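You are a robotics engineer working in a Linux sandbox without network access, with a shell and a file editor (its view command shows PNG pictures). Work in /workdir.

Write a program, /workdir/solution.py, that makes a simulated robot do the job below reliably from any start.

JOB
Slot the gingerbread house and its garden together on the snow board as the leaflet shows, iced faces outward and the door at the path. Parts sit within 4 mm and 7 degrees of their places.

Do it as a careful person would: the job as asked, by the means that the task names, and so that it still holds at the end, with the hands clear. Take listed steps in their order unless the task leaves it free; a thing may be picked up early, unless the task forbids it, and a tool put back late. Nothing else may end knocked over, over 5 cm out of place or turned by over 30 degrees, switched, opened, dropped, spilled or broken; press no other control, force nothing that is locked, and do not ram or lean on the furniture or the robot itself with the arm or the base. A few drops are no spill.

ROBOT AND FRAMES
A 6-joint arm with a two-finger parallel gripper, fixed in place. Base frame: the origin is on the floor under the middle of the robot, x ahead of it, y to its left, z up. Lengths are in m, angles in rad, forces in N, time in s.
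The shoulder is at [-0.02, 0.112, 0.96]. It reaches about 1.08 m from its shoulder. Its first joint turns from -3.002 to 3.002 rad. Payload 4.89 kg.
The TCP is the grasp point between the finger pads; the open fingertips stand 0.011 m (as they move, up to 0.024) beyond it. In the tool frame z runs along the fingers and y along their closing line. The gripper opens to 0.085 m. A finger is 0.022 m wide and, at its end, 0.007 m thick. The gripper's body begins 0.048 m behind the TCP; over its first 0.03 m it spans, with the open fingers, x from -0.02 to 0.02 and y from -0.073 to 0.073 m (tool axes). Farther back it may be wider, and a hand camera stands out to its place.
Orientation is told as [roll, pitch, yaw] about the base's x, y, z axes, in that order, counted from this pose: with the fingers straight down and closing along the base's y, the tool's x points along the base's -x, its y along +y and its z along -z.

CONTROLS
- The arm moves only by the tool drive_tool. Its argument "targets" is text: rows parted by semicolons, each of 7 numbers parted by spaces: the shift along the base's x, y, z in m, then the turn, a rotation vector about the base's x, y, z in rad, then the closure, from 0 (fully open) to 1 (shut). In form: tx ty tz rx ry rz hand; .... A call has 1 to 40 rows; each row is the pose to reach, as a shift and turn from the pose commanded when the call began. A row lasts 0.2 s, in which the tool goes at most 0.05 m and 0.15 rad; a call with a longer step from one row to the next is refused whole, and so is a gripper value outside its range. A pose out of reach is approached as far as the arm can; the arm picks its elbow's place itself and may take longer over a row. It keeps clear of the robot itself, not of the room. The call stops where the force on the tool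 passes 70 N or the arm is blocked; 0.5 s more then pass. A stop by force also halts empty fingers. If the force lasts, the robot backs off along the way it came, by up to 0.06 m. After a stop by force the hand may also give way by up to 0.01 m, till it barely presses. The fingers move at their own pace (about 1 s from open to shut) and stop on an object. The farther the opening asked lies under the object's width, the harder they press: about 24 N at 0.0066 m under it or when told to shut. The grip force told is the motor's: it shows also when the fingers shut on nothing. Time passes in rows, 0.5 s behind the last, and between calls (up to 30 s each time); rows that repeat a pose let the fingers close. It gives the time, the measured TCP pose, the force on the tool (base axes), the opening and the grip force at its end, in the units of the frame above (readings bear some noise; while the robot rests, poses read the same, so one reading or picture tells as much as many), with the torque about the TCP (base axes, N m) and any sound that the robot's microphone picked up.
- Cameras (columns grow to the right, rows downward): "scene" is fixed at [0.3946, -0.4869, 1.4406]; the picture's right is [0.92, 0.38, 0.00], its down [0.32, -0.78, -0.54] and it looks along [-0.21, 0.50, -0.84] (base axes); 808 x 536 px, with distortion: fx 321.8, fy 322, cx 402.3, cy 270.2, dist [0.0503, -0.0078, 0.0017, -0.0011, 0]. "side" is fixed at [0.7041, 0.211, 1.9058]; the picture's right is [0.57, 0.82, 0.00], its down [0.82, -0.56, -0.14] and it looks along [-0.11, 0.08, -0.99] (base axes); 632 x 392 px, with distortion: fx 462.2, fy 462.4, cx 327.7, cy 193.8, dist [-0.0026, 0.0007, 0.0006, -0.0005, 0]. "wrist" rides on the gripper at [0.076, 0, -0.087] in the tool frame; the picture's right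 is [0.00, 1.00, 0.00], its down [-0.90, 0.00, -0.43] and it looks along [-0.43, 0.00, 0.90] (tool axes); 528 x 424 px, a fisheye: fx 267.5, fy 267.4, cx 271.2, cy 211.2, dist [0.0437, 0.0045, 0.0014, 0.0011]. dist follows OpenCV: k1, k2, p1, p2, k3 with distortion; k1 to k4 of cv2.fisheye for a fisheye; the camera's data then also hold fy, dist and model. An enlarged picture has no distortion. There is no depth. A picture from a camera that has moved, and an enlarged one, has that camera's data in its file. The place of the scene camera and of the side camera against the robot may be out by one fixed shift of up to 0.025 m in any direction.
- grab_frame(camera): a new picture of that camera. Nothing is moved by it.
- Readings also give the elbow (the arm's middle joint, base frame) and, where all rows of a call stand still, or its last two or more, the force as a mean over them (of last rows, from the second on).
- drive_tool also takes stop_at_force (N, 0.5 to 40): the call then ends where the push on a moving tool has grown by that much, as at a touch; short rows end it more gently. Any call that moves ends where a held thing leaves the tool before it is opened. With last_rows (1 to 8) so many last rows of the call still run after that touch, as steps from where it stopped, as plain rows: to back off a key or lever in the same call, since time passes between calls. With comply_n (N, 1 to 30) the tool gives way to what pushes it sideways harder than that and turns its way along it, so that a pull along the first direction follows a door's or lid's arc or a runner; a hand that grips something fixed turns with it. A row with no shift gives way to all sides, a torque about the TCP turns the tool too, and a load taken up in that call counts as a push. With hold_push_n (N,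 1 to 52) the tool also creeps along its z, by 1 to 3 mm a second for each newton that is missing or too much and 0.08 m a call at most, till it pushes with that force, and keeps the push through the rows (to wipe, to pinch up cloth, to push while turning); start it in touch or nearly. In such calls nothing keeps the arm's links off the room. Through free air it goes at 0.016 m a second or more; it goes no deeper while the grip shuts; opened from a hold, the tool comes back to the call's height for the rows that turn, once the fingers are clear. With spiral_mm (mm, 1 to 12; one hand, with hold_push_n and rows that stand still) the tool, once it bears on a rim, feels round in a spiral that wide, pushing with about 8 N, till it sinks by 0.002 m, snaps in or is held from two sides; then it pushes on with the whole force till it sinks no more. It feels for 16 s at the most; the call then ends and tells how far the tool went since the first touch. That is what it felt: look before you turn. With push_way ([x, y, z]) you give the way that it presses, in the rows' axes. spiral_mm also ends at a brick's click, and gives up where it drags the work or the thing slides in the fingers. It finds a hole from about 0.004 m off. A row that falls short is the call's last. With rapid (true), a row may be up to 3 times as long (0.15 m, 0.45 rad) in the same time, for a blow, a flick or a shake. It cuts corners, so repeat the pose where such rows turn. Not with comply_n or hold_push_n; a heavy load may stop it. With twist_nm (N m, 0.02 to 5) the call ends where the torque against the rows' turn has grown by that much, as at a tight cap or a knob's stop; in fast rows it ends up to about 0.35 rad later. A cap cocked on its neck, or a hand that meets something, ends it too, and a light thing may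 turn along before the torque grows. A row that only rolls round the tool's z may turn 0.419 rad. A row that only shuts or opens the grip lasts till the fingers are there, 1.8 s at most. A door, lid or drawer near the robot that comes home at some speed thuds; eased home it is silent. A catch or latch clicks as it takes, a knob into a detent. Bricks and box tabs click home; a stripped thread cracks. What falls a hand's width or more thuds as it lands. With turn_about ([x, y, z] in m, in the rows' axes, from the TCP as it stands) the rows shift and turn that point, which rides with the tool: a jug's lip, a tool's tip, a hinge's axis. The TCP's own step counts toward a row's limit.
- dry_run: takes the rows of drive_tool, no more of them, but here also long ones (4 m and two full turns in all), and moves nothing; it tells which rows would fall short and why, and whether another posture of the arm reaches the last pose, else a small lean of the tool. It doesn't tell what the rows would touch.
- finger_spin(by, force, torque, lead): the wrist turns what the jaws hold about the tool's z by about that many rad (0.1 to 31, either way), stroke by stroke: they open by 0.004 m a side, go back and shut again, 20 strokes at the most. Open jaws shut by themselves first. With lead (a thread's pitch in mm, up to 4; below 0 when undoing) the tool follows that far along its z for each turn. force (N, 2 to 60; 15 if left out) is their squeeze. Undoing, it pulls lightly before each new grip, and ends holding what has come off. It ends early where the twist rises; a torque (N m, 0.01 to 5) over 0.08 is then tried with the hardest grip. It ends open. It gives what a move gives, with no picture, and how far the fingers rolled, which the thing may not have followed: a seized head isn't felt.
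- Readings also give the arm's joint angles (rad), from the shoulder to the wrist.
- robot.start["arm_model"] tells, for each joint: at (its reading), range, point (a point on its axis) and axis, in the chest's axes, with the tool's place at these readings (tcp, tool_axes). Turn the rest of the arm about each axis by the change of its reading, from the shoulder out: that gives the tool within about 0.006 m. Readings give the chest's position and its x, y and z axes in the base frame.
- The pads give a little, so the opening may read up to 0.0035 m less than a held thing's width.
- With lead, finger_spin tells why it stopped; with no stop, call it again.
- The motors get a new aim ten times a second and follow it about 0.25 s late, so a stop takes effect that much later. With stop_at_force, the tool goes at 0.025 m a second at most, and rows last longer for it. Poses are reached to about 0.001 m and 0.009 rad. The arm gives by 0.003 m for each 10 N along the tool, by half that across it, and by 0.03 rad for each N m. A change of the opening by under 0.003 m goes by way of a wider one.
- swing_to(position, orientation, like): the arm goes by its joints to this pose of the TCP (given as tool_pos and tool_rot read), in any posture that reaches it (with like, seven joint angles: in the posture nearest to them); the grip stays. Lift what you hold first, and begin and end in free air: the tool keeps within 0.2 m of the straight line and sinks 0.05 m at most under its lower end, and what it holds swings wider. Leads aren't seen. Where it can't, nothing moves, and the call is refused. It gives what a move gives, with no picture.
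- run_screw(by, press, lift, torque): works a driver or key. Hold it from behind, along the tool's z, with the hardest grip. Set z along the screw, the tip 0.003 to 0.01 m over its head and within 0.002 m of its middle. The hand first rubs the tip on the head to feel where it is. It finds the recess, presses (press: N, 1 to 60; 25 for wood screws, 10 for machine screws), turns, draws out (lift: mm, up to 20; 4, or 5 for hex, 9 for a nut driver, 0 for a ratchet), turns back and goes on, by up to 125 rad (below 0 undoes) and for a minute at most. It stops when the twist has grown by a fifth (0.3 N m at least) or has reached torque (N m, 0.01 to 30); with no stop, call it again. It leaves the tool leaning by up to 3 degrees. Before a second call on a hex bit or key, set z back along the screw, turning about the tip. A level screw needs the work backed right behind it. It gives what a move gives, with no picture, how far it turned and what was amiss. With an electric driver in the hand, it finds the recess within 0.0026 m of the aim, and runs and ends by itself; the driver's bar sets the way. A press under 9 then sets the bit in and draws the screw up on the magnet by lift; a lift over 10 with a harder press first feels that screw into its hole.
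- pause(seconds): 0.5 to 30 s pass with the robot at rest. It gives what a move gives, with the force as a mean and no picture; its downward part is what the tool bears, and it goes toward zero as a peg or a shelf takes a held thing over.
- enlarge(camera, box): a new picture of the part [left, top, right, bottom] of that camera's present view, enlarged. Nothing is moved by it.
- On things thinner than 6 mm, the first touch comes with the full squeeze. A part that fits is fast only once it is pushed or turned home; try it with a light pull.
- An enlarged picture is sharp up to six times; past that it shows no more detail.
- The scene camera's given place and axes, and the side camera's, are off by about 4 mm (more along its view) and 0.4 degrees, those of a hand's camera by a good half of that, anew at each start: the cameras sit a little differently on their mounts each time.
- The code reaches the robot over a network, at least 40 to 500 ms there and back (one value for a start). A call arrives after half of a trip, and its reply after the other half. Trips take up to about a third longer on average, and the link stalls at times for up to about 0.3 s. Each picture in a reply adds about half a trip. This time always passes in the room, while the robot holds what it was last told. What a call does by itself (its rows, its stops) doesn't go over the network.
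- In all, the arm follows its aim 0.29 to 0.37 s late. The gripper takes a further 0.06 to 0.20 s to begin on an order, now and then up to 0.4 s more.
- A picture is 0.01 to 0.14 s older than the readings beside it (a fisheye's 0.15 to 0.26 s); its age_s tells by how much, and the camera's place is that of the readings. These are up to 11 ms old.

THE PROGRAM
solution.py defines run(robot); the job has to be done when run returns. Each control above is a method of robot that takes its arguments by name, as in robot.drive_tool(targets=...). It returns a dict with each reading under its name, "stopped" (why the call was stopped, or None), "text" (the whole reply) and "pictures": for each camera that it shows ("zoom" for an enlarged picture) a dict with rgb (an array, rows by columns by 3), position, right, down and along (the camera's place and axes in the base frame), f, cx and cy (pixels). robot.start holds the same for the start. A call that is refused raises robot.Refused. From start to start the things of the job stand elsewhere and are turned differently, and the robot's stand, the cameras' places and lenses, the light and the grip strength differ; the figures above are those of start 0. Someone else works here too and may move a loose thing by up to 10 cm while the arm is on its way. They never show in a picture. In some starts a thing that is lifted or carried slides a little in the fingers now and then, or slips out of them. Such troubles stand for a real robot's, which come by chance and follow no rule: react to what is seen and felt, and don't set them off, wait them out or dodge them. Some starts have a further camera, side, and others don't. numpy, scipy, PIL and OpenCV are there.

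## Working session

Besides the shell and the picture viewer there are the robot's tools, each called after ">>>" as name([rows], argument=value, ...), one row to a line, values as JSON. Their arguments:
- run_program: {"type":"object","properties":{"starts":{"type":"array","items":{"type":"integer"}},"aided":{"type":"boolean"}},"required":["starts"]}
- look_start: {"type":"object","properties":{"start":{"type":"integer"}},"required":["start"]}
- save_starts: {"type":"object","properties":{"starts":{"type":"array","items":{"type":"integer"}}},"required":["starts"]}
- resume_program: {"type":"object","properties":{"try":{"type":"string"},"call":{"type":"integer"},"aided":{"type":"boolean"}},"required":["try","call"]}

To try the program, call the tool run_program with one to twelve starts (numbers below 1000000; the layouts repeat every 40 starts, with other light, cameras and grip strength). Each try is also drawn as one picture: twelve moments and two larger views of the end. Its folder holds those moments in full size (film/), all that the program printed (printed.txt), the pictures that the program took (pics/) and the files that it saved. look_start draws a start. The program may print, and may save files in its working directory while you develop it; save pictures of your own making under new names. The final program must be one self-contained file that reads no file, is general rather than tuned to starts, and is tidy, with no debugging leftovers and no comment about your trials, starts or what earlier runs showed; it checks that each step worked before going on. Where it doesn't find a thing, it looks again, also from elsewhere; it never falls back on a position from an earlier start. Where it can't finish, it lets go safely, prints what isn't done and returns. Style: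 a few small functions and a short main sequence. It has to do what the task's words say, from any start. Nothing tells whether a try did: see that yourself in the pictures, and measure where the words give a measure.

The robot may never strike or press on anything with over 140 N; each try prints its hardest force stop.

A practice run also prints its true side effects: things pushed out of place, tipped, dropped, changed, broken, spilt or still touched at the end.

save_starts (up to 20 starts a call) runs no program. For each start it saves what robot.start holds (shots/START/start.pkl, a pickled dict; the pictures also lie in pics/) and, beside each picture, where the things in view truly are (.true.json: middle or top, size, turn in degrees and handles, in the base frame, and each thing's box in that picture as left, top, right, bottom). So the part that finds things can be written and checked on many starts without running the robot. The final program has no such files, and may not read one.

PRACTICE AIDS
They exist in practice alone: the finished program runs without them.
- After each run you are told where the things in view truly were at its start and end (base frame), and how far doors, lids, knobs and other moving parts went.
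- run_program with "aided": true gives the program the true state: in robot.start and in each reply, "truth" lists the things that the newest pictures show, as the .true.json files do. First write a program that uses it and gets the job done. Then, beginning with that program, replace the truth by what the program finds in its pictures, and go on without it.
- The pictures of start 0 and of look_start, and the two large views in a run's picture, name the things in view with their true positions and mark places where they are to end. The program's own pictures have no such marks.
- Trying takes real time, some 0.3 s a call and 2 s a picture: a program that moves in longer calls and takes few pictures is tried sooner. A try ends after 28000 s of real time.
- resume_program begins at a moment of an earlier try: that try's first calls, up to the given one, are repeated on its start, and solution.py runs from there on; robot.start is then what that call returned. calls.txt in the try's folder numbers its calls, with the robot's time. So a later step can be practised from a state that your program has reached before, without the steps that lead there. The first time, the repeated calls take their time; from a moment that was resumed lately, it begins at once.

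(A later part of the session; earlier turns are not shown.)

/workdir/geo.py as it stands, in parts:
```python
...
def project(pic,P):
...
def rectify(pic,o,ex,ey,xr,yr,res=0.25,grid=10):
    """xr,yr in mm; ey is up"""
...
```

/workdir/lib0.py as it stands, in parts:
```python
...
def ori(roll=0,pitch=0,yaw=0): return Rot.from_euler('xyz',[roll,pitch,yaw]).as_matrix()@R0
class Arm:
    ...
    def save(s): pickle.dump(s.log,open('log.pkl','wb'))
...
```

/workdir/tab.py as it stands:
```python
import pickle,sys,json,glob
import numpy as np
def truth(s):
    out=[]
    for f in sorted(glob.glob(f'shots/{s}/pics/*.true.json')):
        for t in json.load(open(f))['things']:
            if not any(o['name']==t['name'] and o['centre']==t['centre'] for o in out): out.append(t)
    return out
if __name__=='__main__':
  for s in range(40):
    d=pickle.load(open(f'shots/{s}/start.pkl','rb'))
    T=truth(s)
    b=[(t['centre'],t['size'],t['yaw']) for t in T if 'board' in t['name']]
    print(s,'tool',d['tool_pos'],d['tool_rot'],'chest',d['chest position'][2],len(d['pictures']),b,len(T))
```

View /workdir/tmp_n.png

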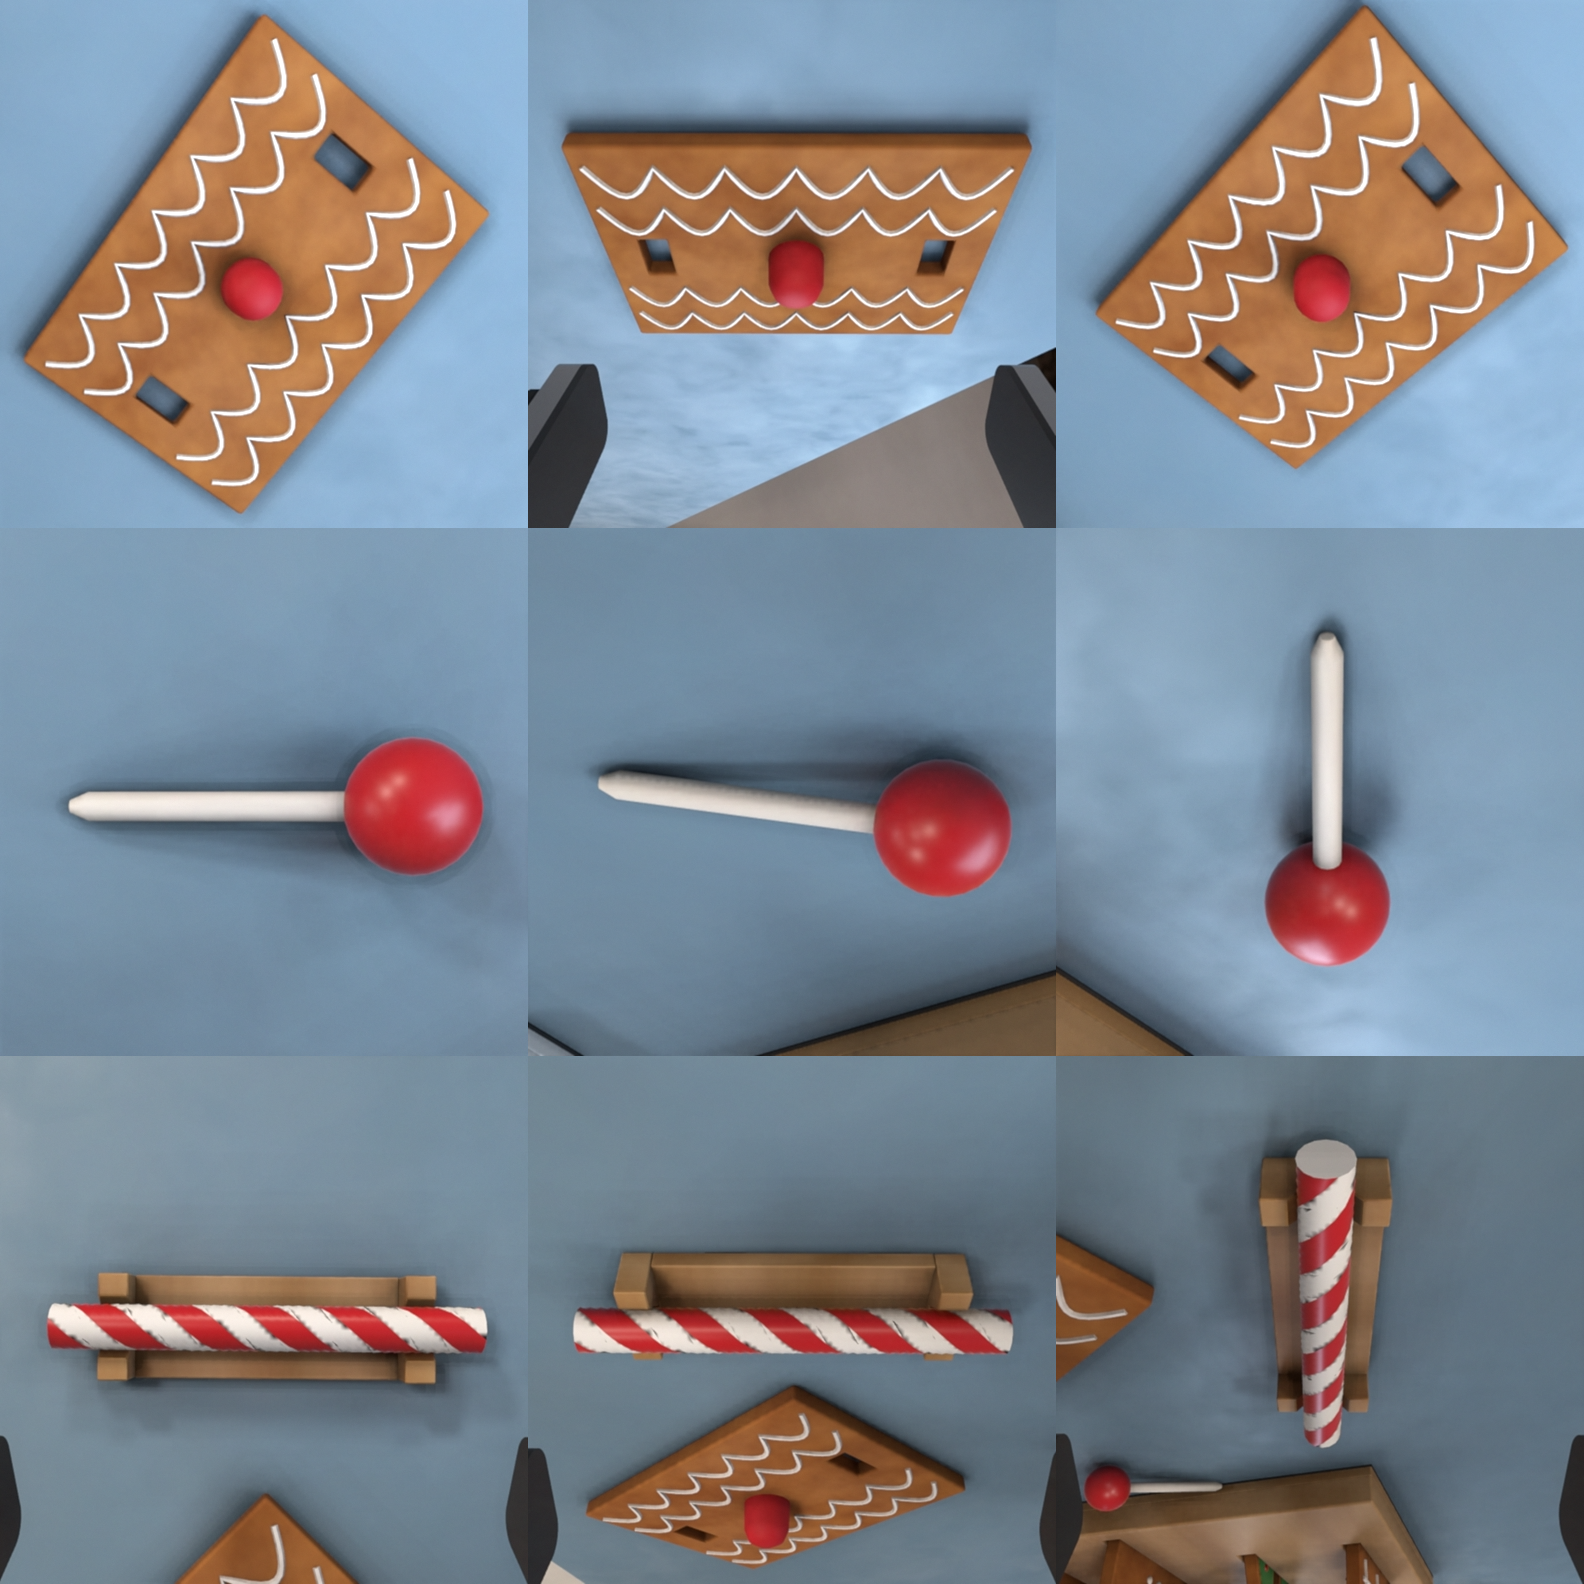

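View /workdir/tmp_m.png

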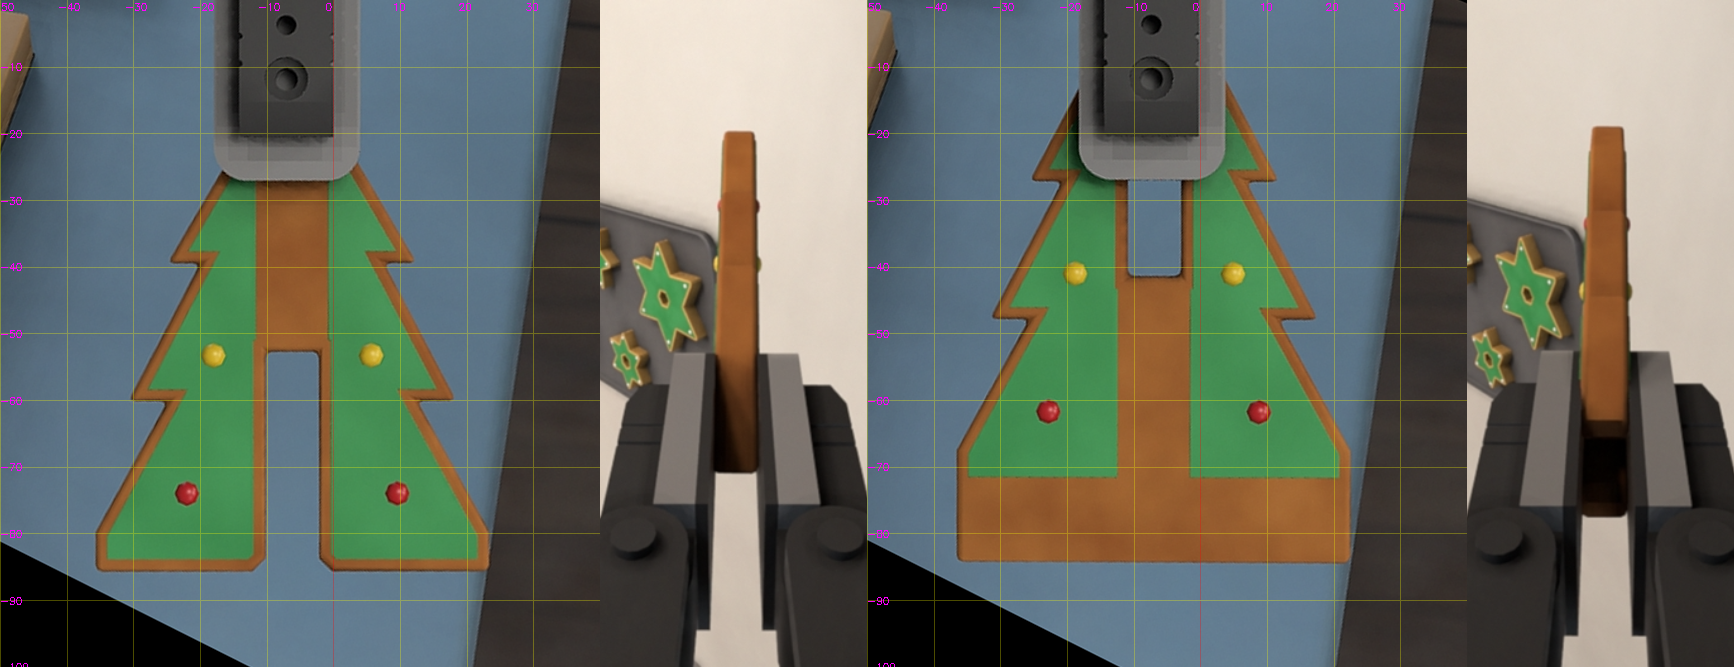

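```bash
cd /workdir; python3 - <<'E'
import pickle,numpy as np
out=[]
for s in range(40):
    d=pickle.load(open(f'shots/{s}/start.pkl','rb'))
    R=np.array(d['arm_model']['tool_axes']).T; p=d['pictures']['wrist']
    out.append(np.r_[R.T@(p['position']-d['tool_pos'])*1e3,R.T@p['along'],R.T@p['right'],p['f'],p['fy'],p['cx'],p['cy'],p['dist']])
out=np.array(out); np.set_printoptions(suppress=True,precision=4,linewidth=150); print(out.mean(0)); print(out.std(0))
E
mkdir -p src; cat > src/a_core.py <<'E'
"""Builds the gingerbread house and its garden in the order of the leaflet.

All lengths are in mm and all poses are 4 x 4 matrices. Things are found by fitting the edges of
their shapes to pictures of the hand camera, which is first calibrated on the snow board.
"""
import cv2
import numpy as np
from scipy.ndimage import gaussian_filter1d
from scipy.spatial.transform import Rotation

X, Y, Z = np.eye(3)
deg = np.radians
inv = np.linalg.inv
norm = np.linalg.norm


class Trouble(Exception):
    """A step could not be done."""


# ---------------------------------------------------------------- poses

def pose(position=(0, 0, 0), turn=(0, 0, 0)):
    matrix = np.eye(4)
    matrix[:3, :3] = Rotation.from_rotvec(np.array(turn, float)).as_matrix()
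    matrix[:3, 3] = position
    return matrix


def frame(position, x_axis, z_axis):
    matrix = pose(position)
    z_axis = unit(z_axis)
    y_axis = unit(np.cross(z_axis, x_axis))
    matrix[:3, :3] = np.column_stack([np.cross(y_axis, z_axis), y_axis, z_axis])
    return matrix


def shift(x=0.0, y=0.0, z=0.0):
    return pose((x, y, z))


def spin(axis, angle):
    return pose(turn=np.asarray(axis) * angle)


def unit(vector):
    return np.asarray(vector, float) / norm(vector, axis=-1, keepdims=True)


def apply(matrix, points):
    return np.asarray(points, float) @ matrix[:3, :3].T + matrix[:3, 3]


def turn_of(matrix):
    return Rotation.from_matrix(matrix[:3, :3]).as_rotvec()


def heading(vector):
    return np.arctan2(vector[1], vector[0])


def wrap(angle):
    return (angle + np.pi) % (2 * np.pi) - np.pi


def apart(a, b):
    """Distance and angle between two poses."""
    return norm(a[:3, 3] - b[:3, 3]), norm(turn_of(inv(a) @ b))
E
cat > src/b_shapes.py <<'E'


# ---------------------------------------------------------------- shapes

class Prism:
    """An outline with holes in the xy plane, drawn out along z."""
    GRAIN = 0.25

    def __init__(self, outline, z_range, holes=()):
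        self.rings = [self.wound(outline, 1)] + [self.wound(hole, -1) for hole in holes]
        self.low = np.append(self.rings[0].min(0), z_range[0])
        self.high = np.append(self.rings[0].max(0), z_range[1])
        size = np.ceil((self.high - self.low)[1::-1] / self.GRAIN).astype(int) + 1
        self.mask = np.zeros(size, np.uint8)
        for ring, value in zip(self.rings, [1] + [0] * len(holes)):
            cv2.fillPoly(self.mask, [np.int32(np.round((ring - self.low[:2]) / self.GRAIN))], value)
        self.inset = cv2.distanceTransform(np.pad(self.mask, 1), cv2.DIST_L2, 3)[1:-1, 1:-1] * self.GRAIN

    @staticmethod
    def wound(ring, sense):
        ring = np.array(ring, float)
        return ring if sense * cv2.contourArea(np.float32(ring), True) > 0 else ring[::-1]

    def depth(self, points):
        """How deep the points lie inside; 0 for those outside."""
        cell = np.round((points[..., :2] - self.low[:2]) / self.GRAIN).astype(int)
        cell = np.clip(cell, 0, np.array(self.mask.shape[::-1]) - 1)
        boxed = np.minimum(points - self.low, self.high - points).min(-1)
        return np.maximum(0, np.minimum(self.inset[cell[..., 1], cell[..., 0]], boxed))

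    def hides(self, points, eye):
        ray = eye - points + 1e-9
        ends = np.stack([(self.low - points) / ray, (self.high - points) / ray])
        enter, leave = np.maximum(ends.min(0).max(1), 0), np.minimum(ends.max(0).min(1), 1)
        hidden = leave > enter
        steps = enter[hidden, None] + (leave - enter)[hidden, None] * np.linspace(0.02, 0.98, 30)
        hidden[hidden] = self.depth(points[hidden, None] + steps[..., None] * ray[hidden, None]).max(1) > 0.45
        return hidden

    def edges(self, eye):
        """Start, end and outward direction of the edges that the eye sees against something else."""
        found = []
        for ring in self.rings:
            a, b = np.pad(ring, ((0, 0), (0, 1))), np.pad(np.roll(ring, -1, 0), ((0, 0), (0, 1)))
            normal = unit(np.cross(b - a, Z))
            faces = np.sum((eye - a) * normal, 1) > 0
            for z, up in ((self.low[2], -Z), (self.high[2], Z)):
                cap = (eye[2] - z) * up[2] > 0
                found += [(a[i] + z * Z, b[i] + z * Z, normal[i] + up, faces[i] == cap)
                          for i in range(len(a)) if faces[i] or cap]
            found += [(a[i] + self.low[2] * Z, a[i] + self.high[2] * Z, normal[i] + normal[i - 1],
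                       faces[i] == faces[i - 1])
                      for i in range(len(a)) if (faces[i] or faces[i - 1])
                      and np.cross(normal[i - 1], normal[i])[2] > 0.2]
        return found


def box(x, y, width, height):
    return [(x + i * width / 2, y + j * height / 2) for i, j in ((-1, -1), (1, -1), (1, 1), (-1, 1))]


def mirrored(half):
    return list(half) + [(-x, y) for x, y in half[::-1] if x]
E
cat > t2.py <<'E'
import pickle,time
exec(open('src/a_core.py').read()+open('src/b_shapes.py').read())
from scipy.optimize import least_squares
from geo import project
np.set_printoptions(suppress=True,precision=3,linewidth=150)
L=[e for e in pickle.load(open('runs/009_start0/log.pkl','rb')) if e['tag']=='board']
# rectangles in board frame (x = -world y, y = world x)
rects=np.array([[0,0,274,215],[-64,35,8.2,130],[20,35,8.2,130],[97,-10,62,8.2],[-97,-81.5,62,8.2],[53,-81.5,62,8.2],[-48,-81.5,5,5],[4,-81.5,5,5]],float)
def samples():
    S=[]
    for k,r in enumerate(rects):
        for ax,sg in ((0,1),(0,-1),(1,1),(1,-1)):
            ln=r[3-ax]; n=max(2,int(ln/(8 if k else 12)))
            for t in np.linspace(-.5,.5,n+2)[1:-1]*min(1,(ln-2.5)/ln*1.2): S.append((k,ax,sg,t))
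    return np.array(S)
S=samples(); K=S[:,0].astype(int); AX=S[:,1].astype(int)
def pts(rects):
    r=rects[K]; P=np.zeros((len(S),3)); i=np.arange(len(S))
    P[i,AX]=r[i,AX]+S[:,2]*r[i,2+AX]/2; P[i,1-AX]=r[i,1-AX]+S[:,3]*r[i,3-AX]
    return P
Tn=np.zeros((len(S),3)); Tn[np.arange(len(S)),1-AX]=1
Nn=np.zeros((len(S),3)); Nn[np.arange(len(S)),AX]=S[:,2]*np.where(K==0,1,-1)
def proj(e,x,P):
    p=dict(e['pic']); C=np.eye(4); C[:3,:3]=np.array([p['right'],p['down'],p['along']]).T; C[:3,3]=p['position']*1e3
    C=C@pose(x[4:7],x[7:10]*1e-2)
    p.update(position=C[:3,3],right=C[:3,0],down=C[:3,1],along=C[:3,2],f=p['f']*(1+x[10]*1e-2),fy=p.get('fy',p['f'])*(1+x[10]*1e-2))
    uv=project(p,apply(pose([640+x[0],300+x[1],756+x[2]],Z*(-np.pi/2+x[3]*1e-2)),P))
    return uv+(x[11:13] if 'model' not in p else x[13:15])
def run(L,freeshape,freef):
  x=np.zeros(15); R=rects.copy()
  for rng in (7,3,2,2):
    M=[]
    for e in L:
        P=pts(R); uv=proj(e,x,P); t=unit(proj(e,x,P+Tn*.1)-uv); n=t[:,::-1]*[1,-1]; n*=np.sign(np.sum(n*(proj(e,x,P+Nn*.1)-uv),1))[:,None]
        s=np.arange(-rng-2,rng+2.01,.25); q=(uv[:,None]+s[None,:,None]*n[:,None]).astype(np.float32)
        g=cv2.remap(e['pic']['rgb'].astype(np.float32).mean(2),q[...,0],q[...,1],cv2.INTER_CUBIC)
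        d=-gaussian_filter1d(g,2.5,axis=1,order=1)*4; j=d[:,8:-8].argmax(1)+8; i=np.arange(len(j))
        off=s[j]+.25*.5*(d[i,j-1]-d[i,j+1])/(d[i,j-1]-2*d[i,j]+d[i,j+1]-1e-9)
        H,W=e['pic']['rgb'].shape[:2]
        ok=(d[i,j]>12)&(uv>6).all(1)&(uv<[W-6,H-6]).all(1)&(abs(off)<rng)
        M.append((uv+off[:,None]*n,n,ok))
    def res(v,split=False):
        Rr=R.copy(); Rr[1:]=v[15:].reshape(-1,4); P=pts(Rr)
        r=[np.sum((proj(e,v[:15],P)-m)*n,1)[ok] for e,(m,n,ok) in zip(L,M)]
        if split: return r
        return np.concatenate(r+[(v[15:]-rects[1:].ravel())*(1e-3 if freeshape else 1e3),v[10:15]*(1e-2 if freef else 1e3)])
    v=least_squares(res,np.r_[x,R[1:].ravel()],loss='soft_l1',f_scale=.2).x; x=v[:15]; R[1:]=v[15:].reshape(-1,4)
  print('board',x[:4],'mount',x[4:10],'f,c',x[10:]); print(np.array([np.median(abs(r)) for r in res(v,True)]))
  if freeshape: print(R.round(2).tolist())
  return x
if __name__=='__main__':
  x=run(L[1::2],1,0); np.save('cal0.npy',x); run(L[1::2],1,1); run(L[0::2],1,0); run(L[0::2],1,1); run(L,1,1)
E
python3 t2.py
```

```text
[ 75.6719   0.0456 -87.1656  -0.4304  -0.       0.9027  -0.0001   1.      -0.     267.5    267.4    271.2    211.2      0.0437   0.0045   0.0014
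   0.0011]
[0.3053 0.1775 0.5419 0.0008 0.0008 0.0004 0.0008 0.     0.0008 0.     0.     0.     0.     0.     0.     0.     0.    ]
board [-0.095  0.1   -0.807  0.141] mount [ 0.011 -2.497  4.816 -0.228 -0.166 -0.312] f,c [-0. -0.  0. -0.  0.]
[0.089 0.286 0.196 0.136 0.372 0.261]
[[0.0, 0.0, 274.0, 215.0], [-64.18, 33.93, 8.0, 130.03], [19.91, 33.96, 7.9, 130.1], [97.02, -10.08, 61.87, 7.87], [-97.18, -82.14, 62.05, 7.96], [53.0, -82.2, 61.87, 8.03], [-48.15, -82.15, 4.92, 5.0], [3.96, -82.23, 4.8, 4.95]]
board [-0.089  0.157 -1.203  0.268] mount [-0.431 -1.74   5.053 -0.36  -0.133 -0.394] f,c [ 0.    -0.639  2.091 -0.    -0.   ]
[0.071 0.241 0.131 0.127 0.315 0.183]
[[0.0, 0.0, 274.0, 215.0], [-64.16, 33.91, 7.98, 130.03], [19.96, 33.93, 7.91, 130.12], [97.01, -10.13, 61.78, 7.88], [-97.16, -82.14, 62.01, 7.98], [53.03, -82.24, 61.86, 8.05], [-48.13, -82.17, 4.91, 4.98], [3.98, -82.26, 4.79, 4.96]]
board [-0.079  0.182 -0.127  0.586] mount [-0.196 -1.959  4.526 -0.225  0.062 -0.72 ] f,c [ 0.  0. -0. -0. -0.]
[0.128 0.205 0.145 0.138 0.189 0.166]
[[0.0, 0.0, 274.0, 215.0], [-64.11, 33.94, 7.84, 129.44], [19.91, 33.88, 7.52, 129.62], [97.05, -10.14, 61.51, 7.59], [-97.01, -82.12, 61.44, 7.72], [53.0, -82.08, 61.37, 7.61], [-48.05, -82.04, 4.43, 4.33], [4.05, -82.08, 4.3, 4.33]]
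board [-0.093  0.189 -0.537  0.508] mount [-0.252 -2.664  5.031  0.72  -0.156 -0.655] f,c [-0.004 -0.    -0.    -0.637 -3.119]
[0.12  0.198 0.145 0.149 0.168 0.144]
[[0.0, 0.0, 274.0, 215.0], [-64.1, 33.93, 7.84, 129.44], [19.89, 33.85, 7.53, 129.59], [97.06, -10.11, 61.52, 7.58], [-97.02, -82.08, 61.5, 7.72], [53.01, -82.06, 61.37, 7.61], [-48.03, -82.05, 4.43, 4.33], [4.06, -82.1, 4.3, 4.34]]
board [-0.09   0.129 -0.679  0.366] mount [-0.371 -2.239  4.688 -0.241 -0.153 -0.505] f,c [ 0.041 -0.639  0.465 -0.732 -0.129]
[0.146 0.167 0.346 0.231 0.181 0.203 0.158 0.142 0.179 0.343 0.152 0.266]
[[0.0, 0.0, 274.0, 215.0], [-64.17, 33.95, 7.94, 129.83], [19.92, 33.94, 7.8, 129.94], [97.03, -10.08, 61.74, 7.8], [-97.1, -82.12, 61.87, 7.9], [53.0, -82.15, 61.69, 7.88], [-48.11, -82.15, 4.75, 4.8], [3.99, -82.16, 4.63, 4.7]]
```

```bash
cd /workdir; cat > t3.py <<'E'
import pickle
exec(open('src/a_core.py').read())
from lib0 import ori
np.set_printoptions(suppress=True,precision=2,linewidth=170)
M=frame([0,0,0],Y,[-.4304,0,.9027])[:3,:3]
o=[]
for e in pickle.load(open('runs/009_start0/log.pkl','rb')):
    p=e['pic']
    if np.linalg.norm(p['position']-e['pos'])>.2: continue
    R=np.array([p['right'],p['down'],p['along']]).T@M.T
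    o.append(np.r_[R.T@(p['position']-e['pos'])*1e3,Rotation.from_matrix(R.T@ori(*e['rot'])).as_rotvec()*1e3])
o=np.array(o); print(o[:12]); print(o.mean(0),o.std(0))
o=[]
for s in range(40):
    d=pickle.load(open(f'shots/{s}/start.pkl','rb')); p=d['pictures']['wrist']
    R=np.array([p['right'],p['down'],p['along']]).T@M.T
    o.append(np.r_[R.T@(p['position']-d['tool_pos'])*1e3])
print(np.array(o).T)
E
python3 t3.py
cat > t1.py <<'E'
import pickle
exec(open('src/a_core.py').read())
from geo import *
L=pickle.load(open('runs/009_start0/log.pkl','rb')); x=np.load('cal0.npy')
def fix(p):
    p=dict(p); C=np.eye(4); C[:3,:3]=np.array([p['right'],p['down'],p['along']]).T; C[:3,3]=p['position']*1e3
    C=C@pose([-.3,-2.2,4.6],np.array([-.24,-.13,-.45])*1e-2); p.update(position=C[:3,3]/1e3,right=C[:3,0],down=C[:3,1],along=C[:3,2]); return p
ro=[fix(e['pic']) for e in L if e['tag']=='roof']; ra=[fix(e['pic']) for e in L if e['tag']=='rack']
a=np.radians(35); ex=np.array([np.cos(a),np.sin(a),0]); ey=np.cross(Z,ex)
i1=rectify(ro[0],[.587,.762,.747],ex,ey,(-55,55),(-70,70),.15)
i2=rectify(ra[0],[.665,.536,.756],-Y,X,(-85,85),(-105,105),.225)
i1=i1[:i2.shape[0]];i2=i2[:i1.shape[0]]
cv2.imwrite('tmp_m.png',np.hstack([i1,i2]))
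E
python3 t1.py
```

```text
[[ 75.89   0.29 -87.19   0.58   0.09   0.65]
 [ 75.89   0.29 -87.19   0.62   0.09   0.56]
 [ 75.26   0.28 -87.52  -1.09  -0.43   1.88]
 [ 75.27   0.28 -87.52  -1.07  -0.45   1.78]
 [ 75.91  -0.09 -87.22   0.1   -0.58   0.79]
 [ 75.91  -0.09 -87.33   0.1   -0.6    0.79]
 [ 75.58   0.18 -87.18  -0.52   0.7    1.03]
 [ 75.58   0.18 -87.17  -0.5    0.61   0.98]
 [ 75.75   0.16 -87.36  -1.03  -0.02   2.3 ]
 [ 75.82   0.1  -87.33  -0.95   0.01   2.34]
 [ 75.54  -0.06 -87.15  -0.04   0.02   1.52]
 [ 75.55  -0.06 -87.15  -0.15   0.03   1.7 ]]
[ 75.72   0.14 -87.2   -0.18   0.03   1.16] [0.21 0.17 0.16 0.79 0.52 0.79]
[[ 75.67  75.51  75.61  75.81  75.4   76.16  75.61  75.66  75.95  75.77  75.64  75.63  75.55  75.93  74.16  76.14  75.85  75.57  75.42  76.25  75.95  75.67  75.45
   75.47  75.69  75.56  75.63  75.67  75.79  75.88  75.67  75.66  75.67  75.59  75.95  75.65  75.89  75.61  75.69  75.45]
 [  0.16   0.04   0.34   0.05   0.21  -0.13   0.    -0.13   0.14   0.17   0.2    0.01   0.18  -0.07   0.18  -0.1    0.29  -0.03   0.07   0.22  -0.01  -0.21  -0.13
   -0.07  -0.09  -0.19   0.12  -0.41   0.04  -0.11  -0.02   0.1    0.02   0.34   0.21   0.19  -0.23   0.52   0.09  -0.29]
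 [-87.32 -86.81 -87.38 -87.29 -87.3  -87.34 -87.29 -87.44 -87.28 -87.44 -87.15 -87.27 -87.44 -87.25 -83.84 -87.19 -87.36 -87.34 -87.28 -87.25 -86.96 -87.43 -87.25
  -87.12 -87.2  -87.34 -87.18 -87.11 -87.2  -87.12 -87.22 -87.06 -87.22 -87.11 -87.17 -87.43 -87.22 -87.48 -87.02 -87.54]]
```

View /workdir/tmp_m.png

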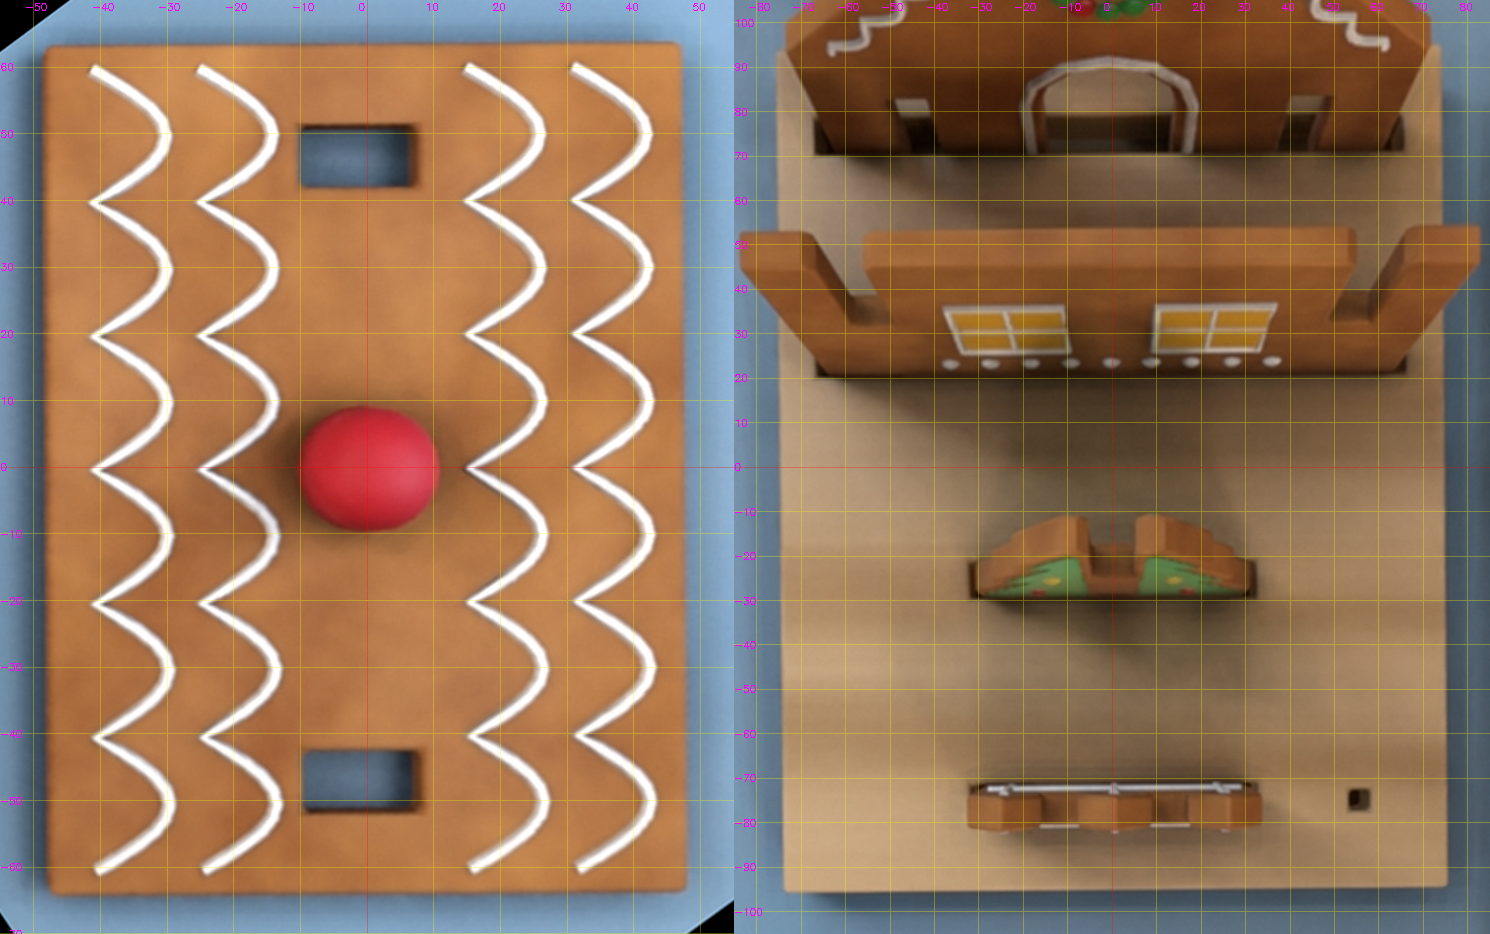

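```bash
cd /workdir; cat > t1.py <<'E'
import pickle,numpy as np,cv2
from geo import *; from tab import truth
ims=[]
for s in range(40):
    T=truth(s)
    for t in T:
        if ('lolli' in t['name'] and t['centre'][2]>.747) or 'leaf' in t['name']: print(s,t['name'],t['centre'],t['yaw'],t['tilt'])
    d=pickle.load(open(f'shots/{s}/start.pkl','rb'))
    cy=np.mean([t['centre'][1] for t in T if 'wall' in t['name']]); cx=np.mean([t['centre'][0] for t in T if 'wall' in t['name']])
    im=rectify(d['pictures']['side'],[cx,cy,.745],[0,-1,0],[1,0,0],(-570,570),(-250,370),3,grid=0)
    for t in T:
        if 'lolli' in t['name']: cv2.circle(im,(int((570-(t['centre'][1]-cy)*1e3)/3),int((370-(t['centre'][0]-cx)*1e3)/3)),14,(0,255,255),1)
    cv2.putText(im,str(s),(3,16),0,.6,(0,255,255),2); ims.append(im)
cv2.imwrite('tmp_m.png',np.vstack([np.hstack(ims[i:i+5]) for i in range(0,40,5)]))
E
python3 t1.py
```

```text
17 red lollipop [0.716, 0.344, 0.753] 70.0 104
26 leaflet [0.868, 0.291, 0.873] -90.0 0
34 red lollipop [0.718, 0.515, 0.755] -71.0 58
```

View /workdir/tmp_m.png

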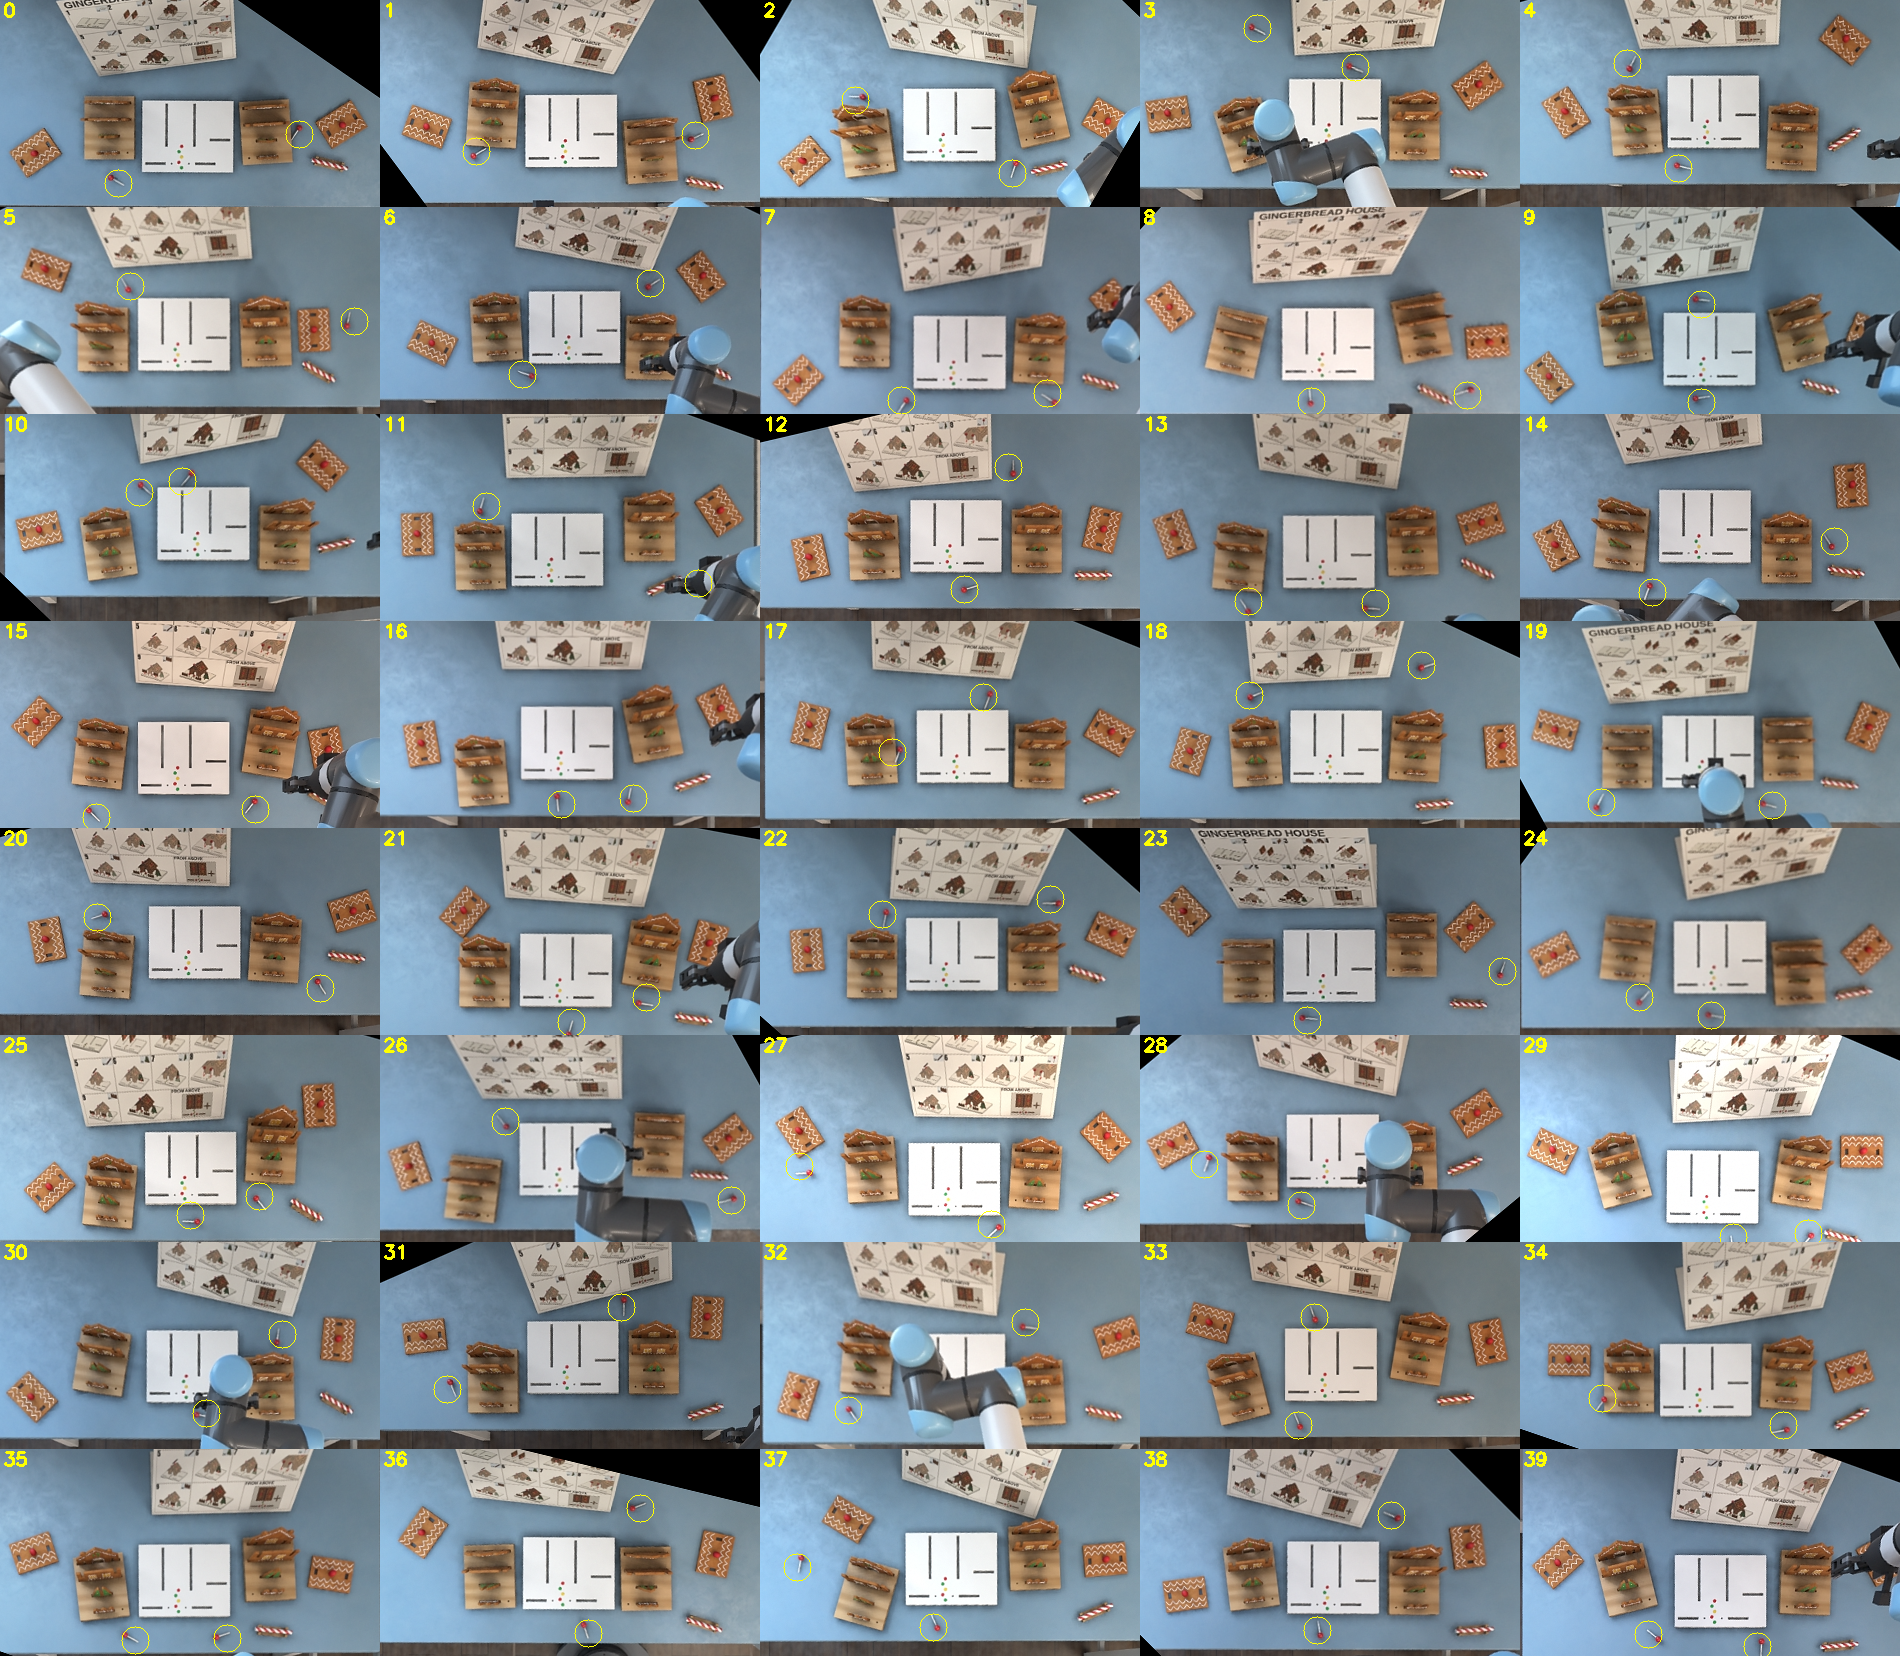

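```bash
cd /workdir
cat > t4.py <<'E'
exec(open('src/a_core.py').read())
from tab import truth
def slack(p,z):
    w=p-242*z; r=w[:2]-[60,0]; q1=heading(r)-np.arcsin(127/norm(r)); a=np.array([-np.sin(q1),np.cos(q1),0]); n=unit(np.cross(z,a))
    return 817-norm(w-100*n-127*a-[60,0,960])
for s in range(40):
    out=[]
    for t in truth(s):
        c=np.array(t['centre'])*1e3; y=deg(t['yaw']); al=np.array([np.cos(y),np.sin(y),0]); n=t['name']
        if any(k in n for k in('wall','gable','fir','fence')):
            p=np.array([c[0],c[1],t['foot_top_z'][1]*1e3+(0 if 'gable' in n else 6)+14])
            v=slack(p,-Z)
            if v<15:
                b=max((slack(p-(np.sin(l)*al)*0,-Z*np.cos(l)+al*np.sin(l)),np.degrees(l)) for l in deg(np.arange(-50,51,10)))
                out.append('%s %.0f lean->%.0f@%.0f'%(n[-10:],v,*b))
        elif any(k in n for k in('roof','lolli','pepper')):
            p=np.array([c[0],c[1],775]); rad=unit([c[0]-60,c[1],0])
            need=[l for l in range(0,70,5) if slack(p,-Z*np.cos(deg(l))+rad*np.sin(deg(l)))>10][0]
            if need: out.append('%s %d'%(n[-10:],need))
    print(s,out)
E
python3 t4.py; python3 - <<'E'
import pickle,numpy as np
for s in (0,5,14,29):
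    m=pickle.load(open(f'/workdir/shots/{s}/start.pkl','rb'))['arm_model']; P=np.array(m['point'])*1e3; A=np.array(m['axis'])
    a=A[1]; inp=lambda v:np.linalg.norm(v-a*(v@a))
    print(s,P[0],inp(P[3]-P[1]),inp(P[4]-P[3]),(P[5]-P[0])@a,inp(P[6]-P[5]),np.linalg.norm(np.cross(np.array(m['tcp'])*1e3-P[5],A[5])),m['range'][6])
E
```

```text
0 ['roof panel 5']
1 ['door gable -9 lean->102@-50', 'roof panel 20']
2 []
3 ['roof panel 10', 'd lollipop 30']
4 ['door gable -22 lean->78@-50', 'roof panel 45', 'd lollipop 30']
5 ['roof panel 10']
6 []
7 []
8 ['roof panel 40']
9 []
10 ['roof panel 5']
11 []
12 ['door gable 5 lean->105@-50', 'roof panel 15']
13 ['roof panel 35']
14 []
15 ['door gable 3 lean->114@-50', 'roof panel 45']
16 []
17 ['roof panel 15']
18 ['roof panel 15', 'd lollipop 15', 'd lollipop 5']
19 ['roof panel 5']
20 ['roof panel 20', 'd lollipop 10']
21 ['roof panel 30']
22 ['door gable 0 lean->96@-50', 'roof panel 30', 'd lollipop 10']
23 ['roof panel 20']
24 [' side wall -10 lean->107@-50', 'door gable -52 lean->66@-50', 'roof panel 45']
25 ['roof panel 5', 'roof panel 10']
26 []
27 ['roof panel 50', 'd lollipop 15']
28 ['roof panel 30']
29 [' side wall 7 lean->36@-50', 'door gable -46 lean->-17@-50', 'roof panel 45']
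30 []
31 ['roof panel 35']
32 ['door gable 15 lean->128@-50', 'roof panel 5']
33 ['roof panel 15']
34 ['door gable -1 lean->83@-50', 'roof panel 25']
35 ['roof panel 40']
36 []
37 ['roof panel 45', 'd lollipop 35']
38 ['roof panel 15']
39 ['roof panel 25']
0 [60.  0.  0.] 425.03643782504315 391.9653682549766 133.98152000000002 141.4649779925669 242.0544468745024 [-3.05433, 3.05433]
5 [60.  0.  0.] 424.9748850337496 392.02980476821796 134.01474000000002 141.51257894369115 242.08177150792162 [-3.05433, 3.05433]
14 [60.  0.  0.] 425.03512840128116 391.9610432338192 134.03373999999997 141.3831668423607 242.00759169702428 [-3.05433, 3.05433]
29 [60.  0.  0.] 424.992204853886 391.968812118308 133.95892999999998 141.4248691540975 241.97604782447394 [-3.05433, 3.05433]
```

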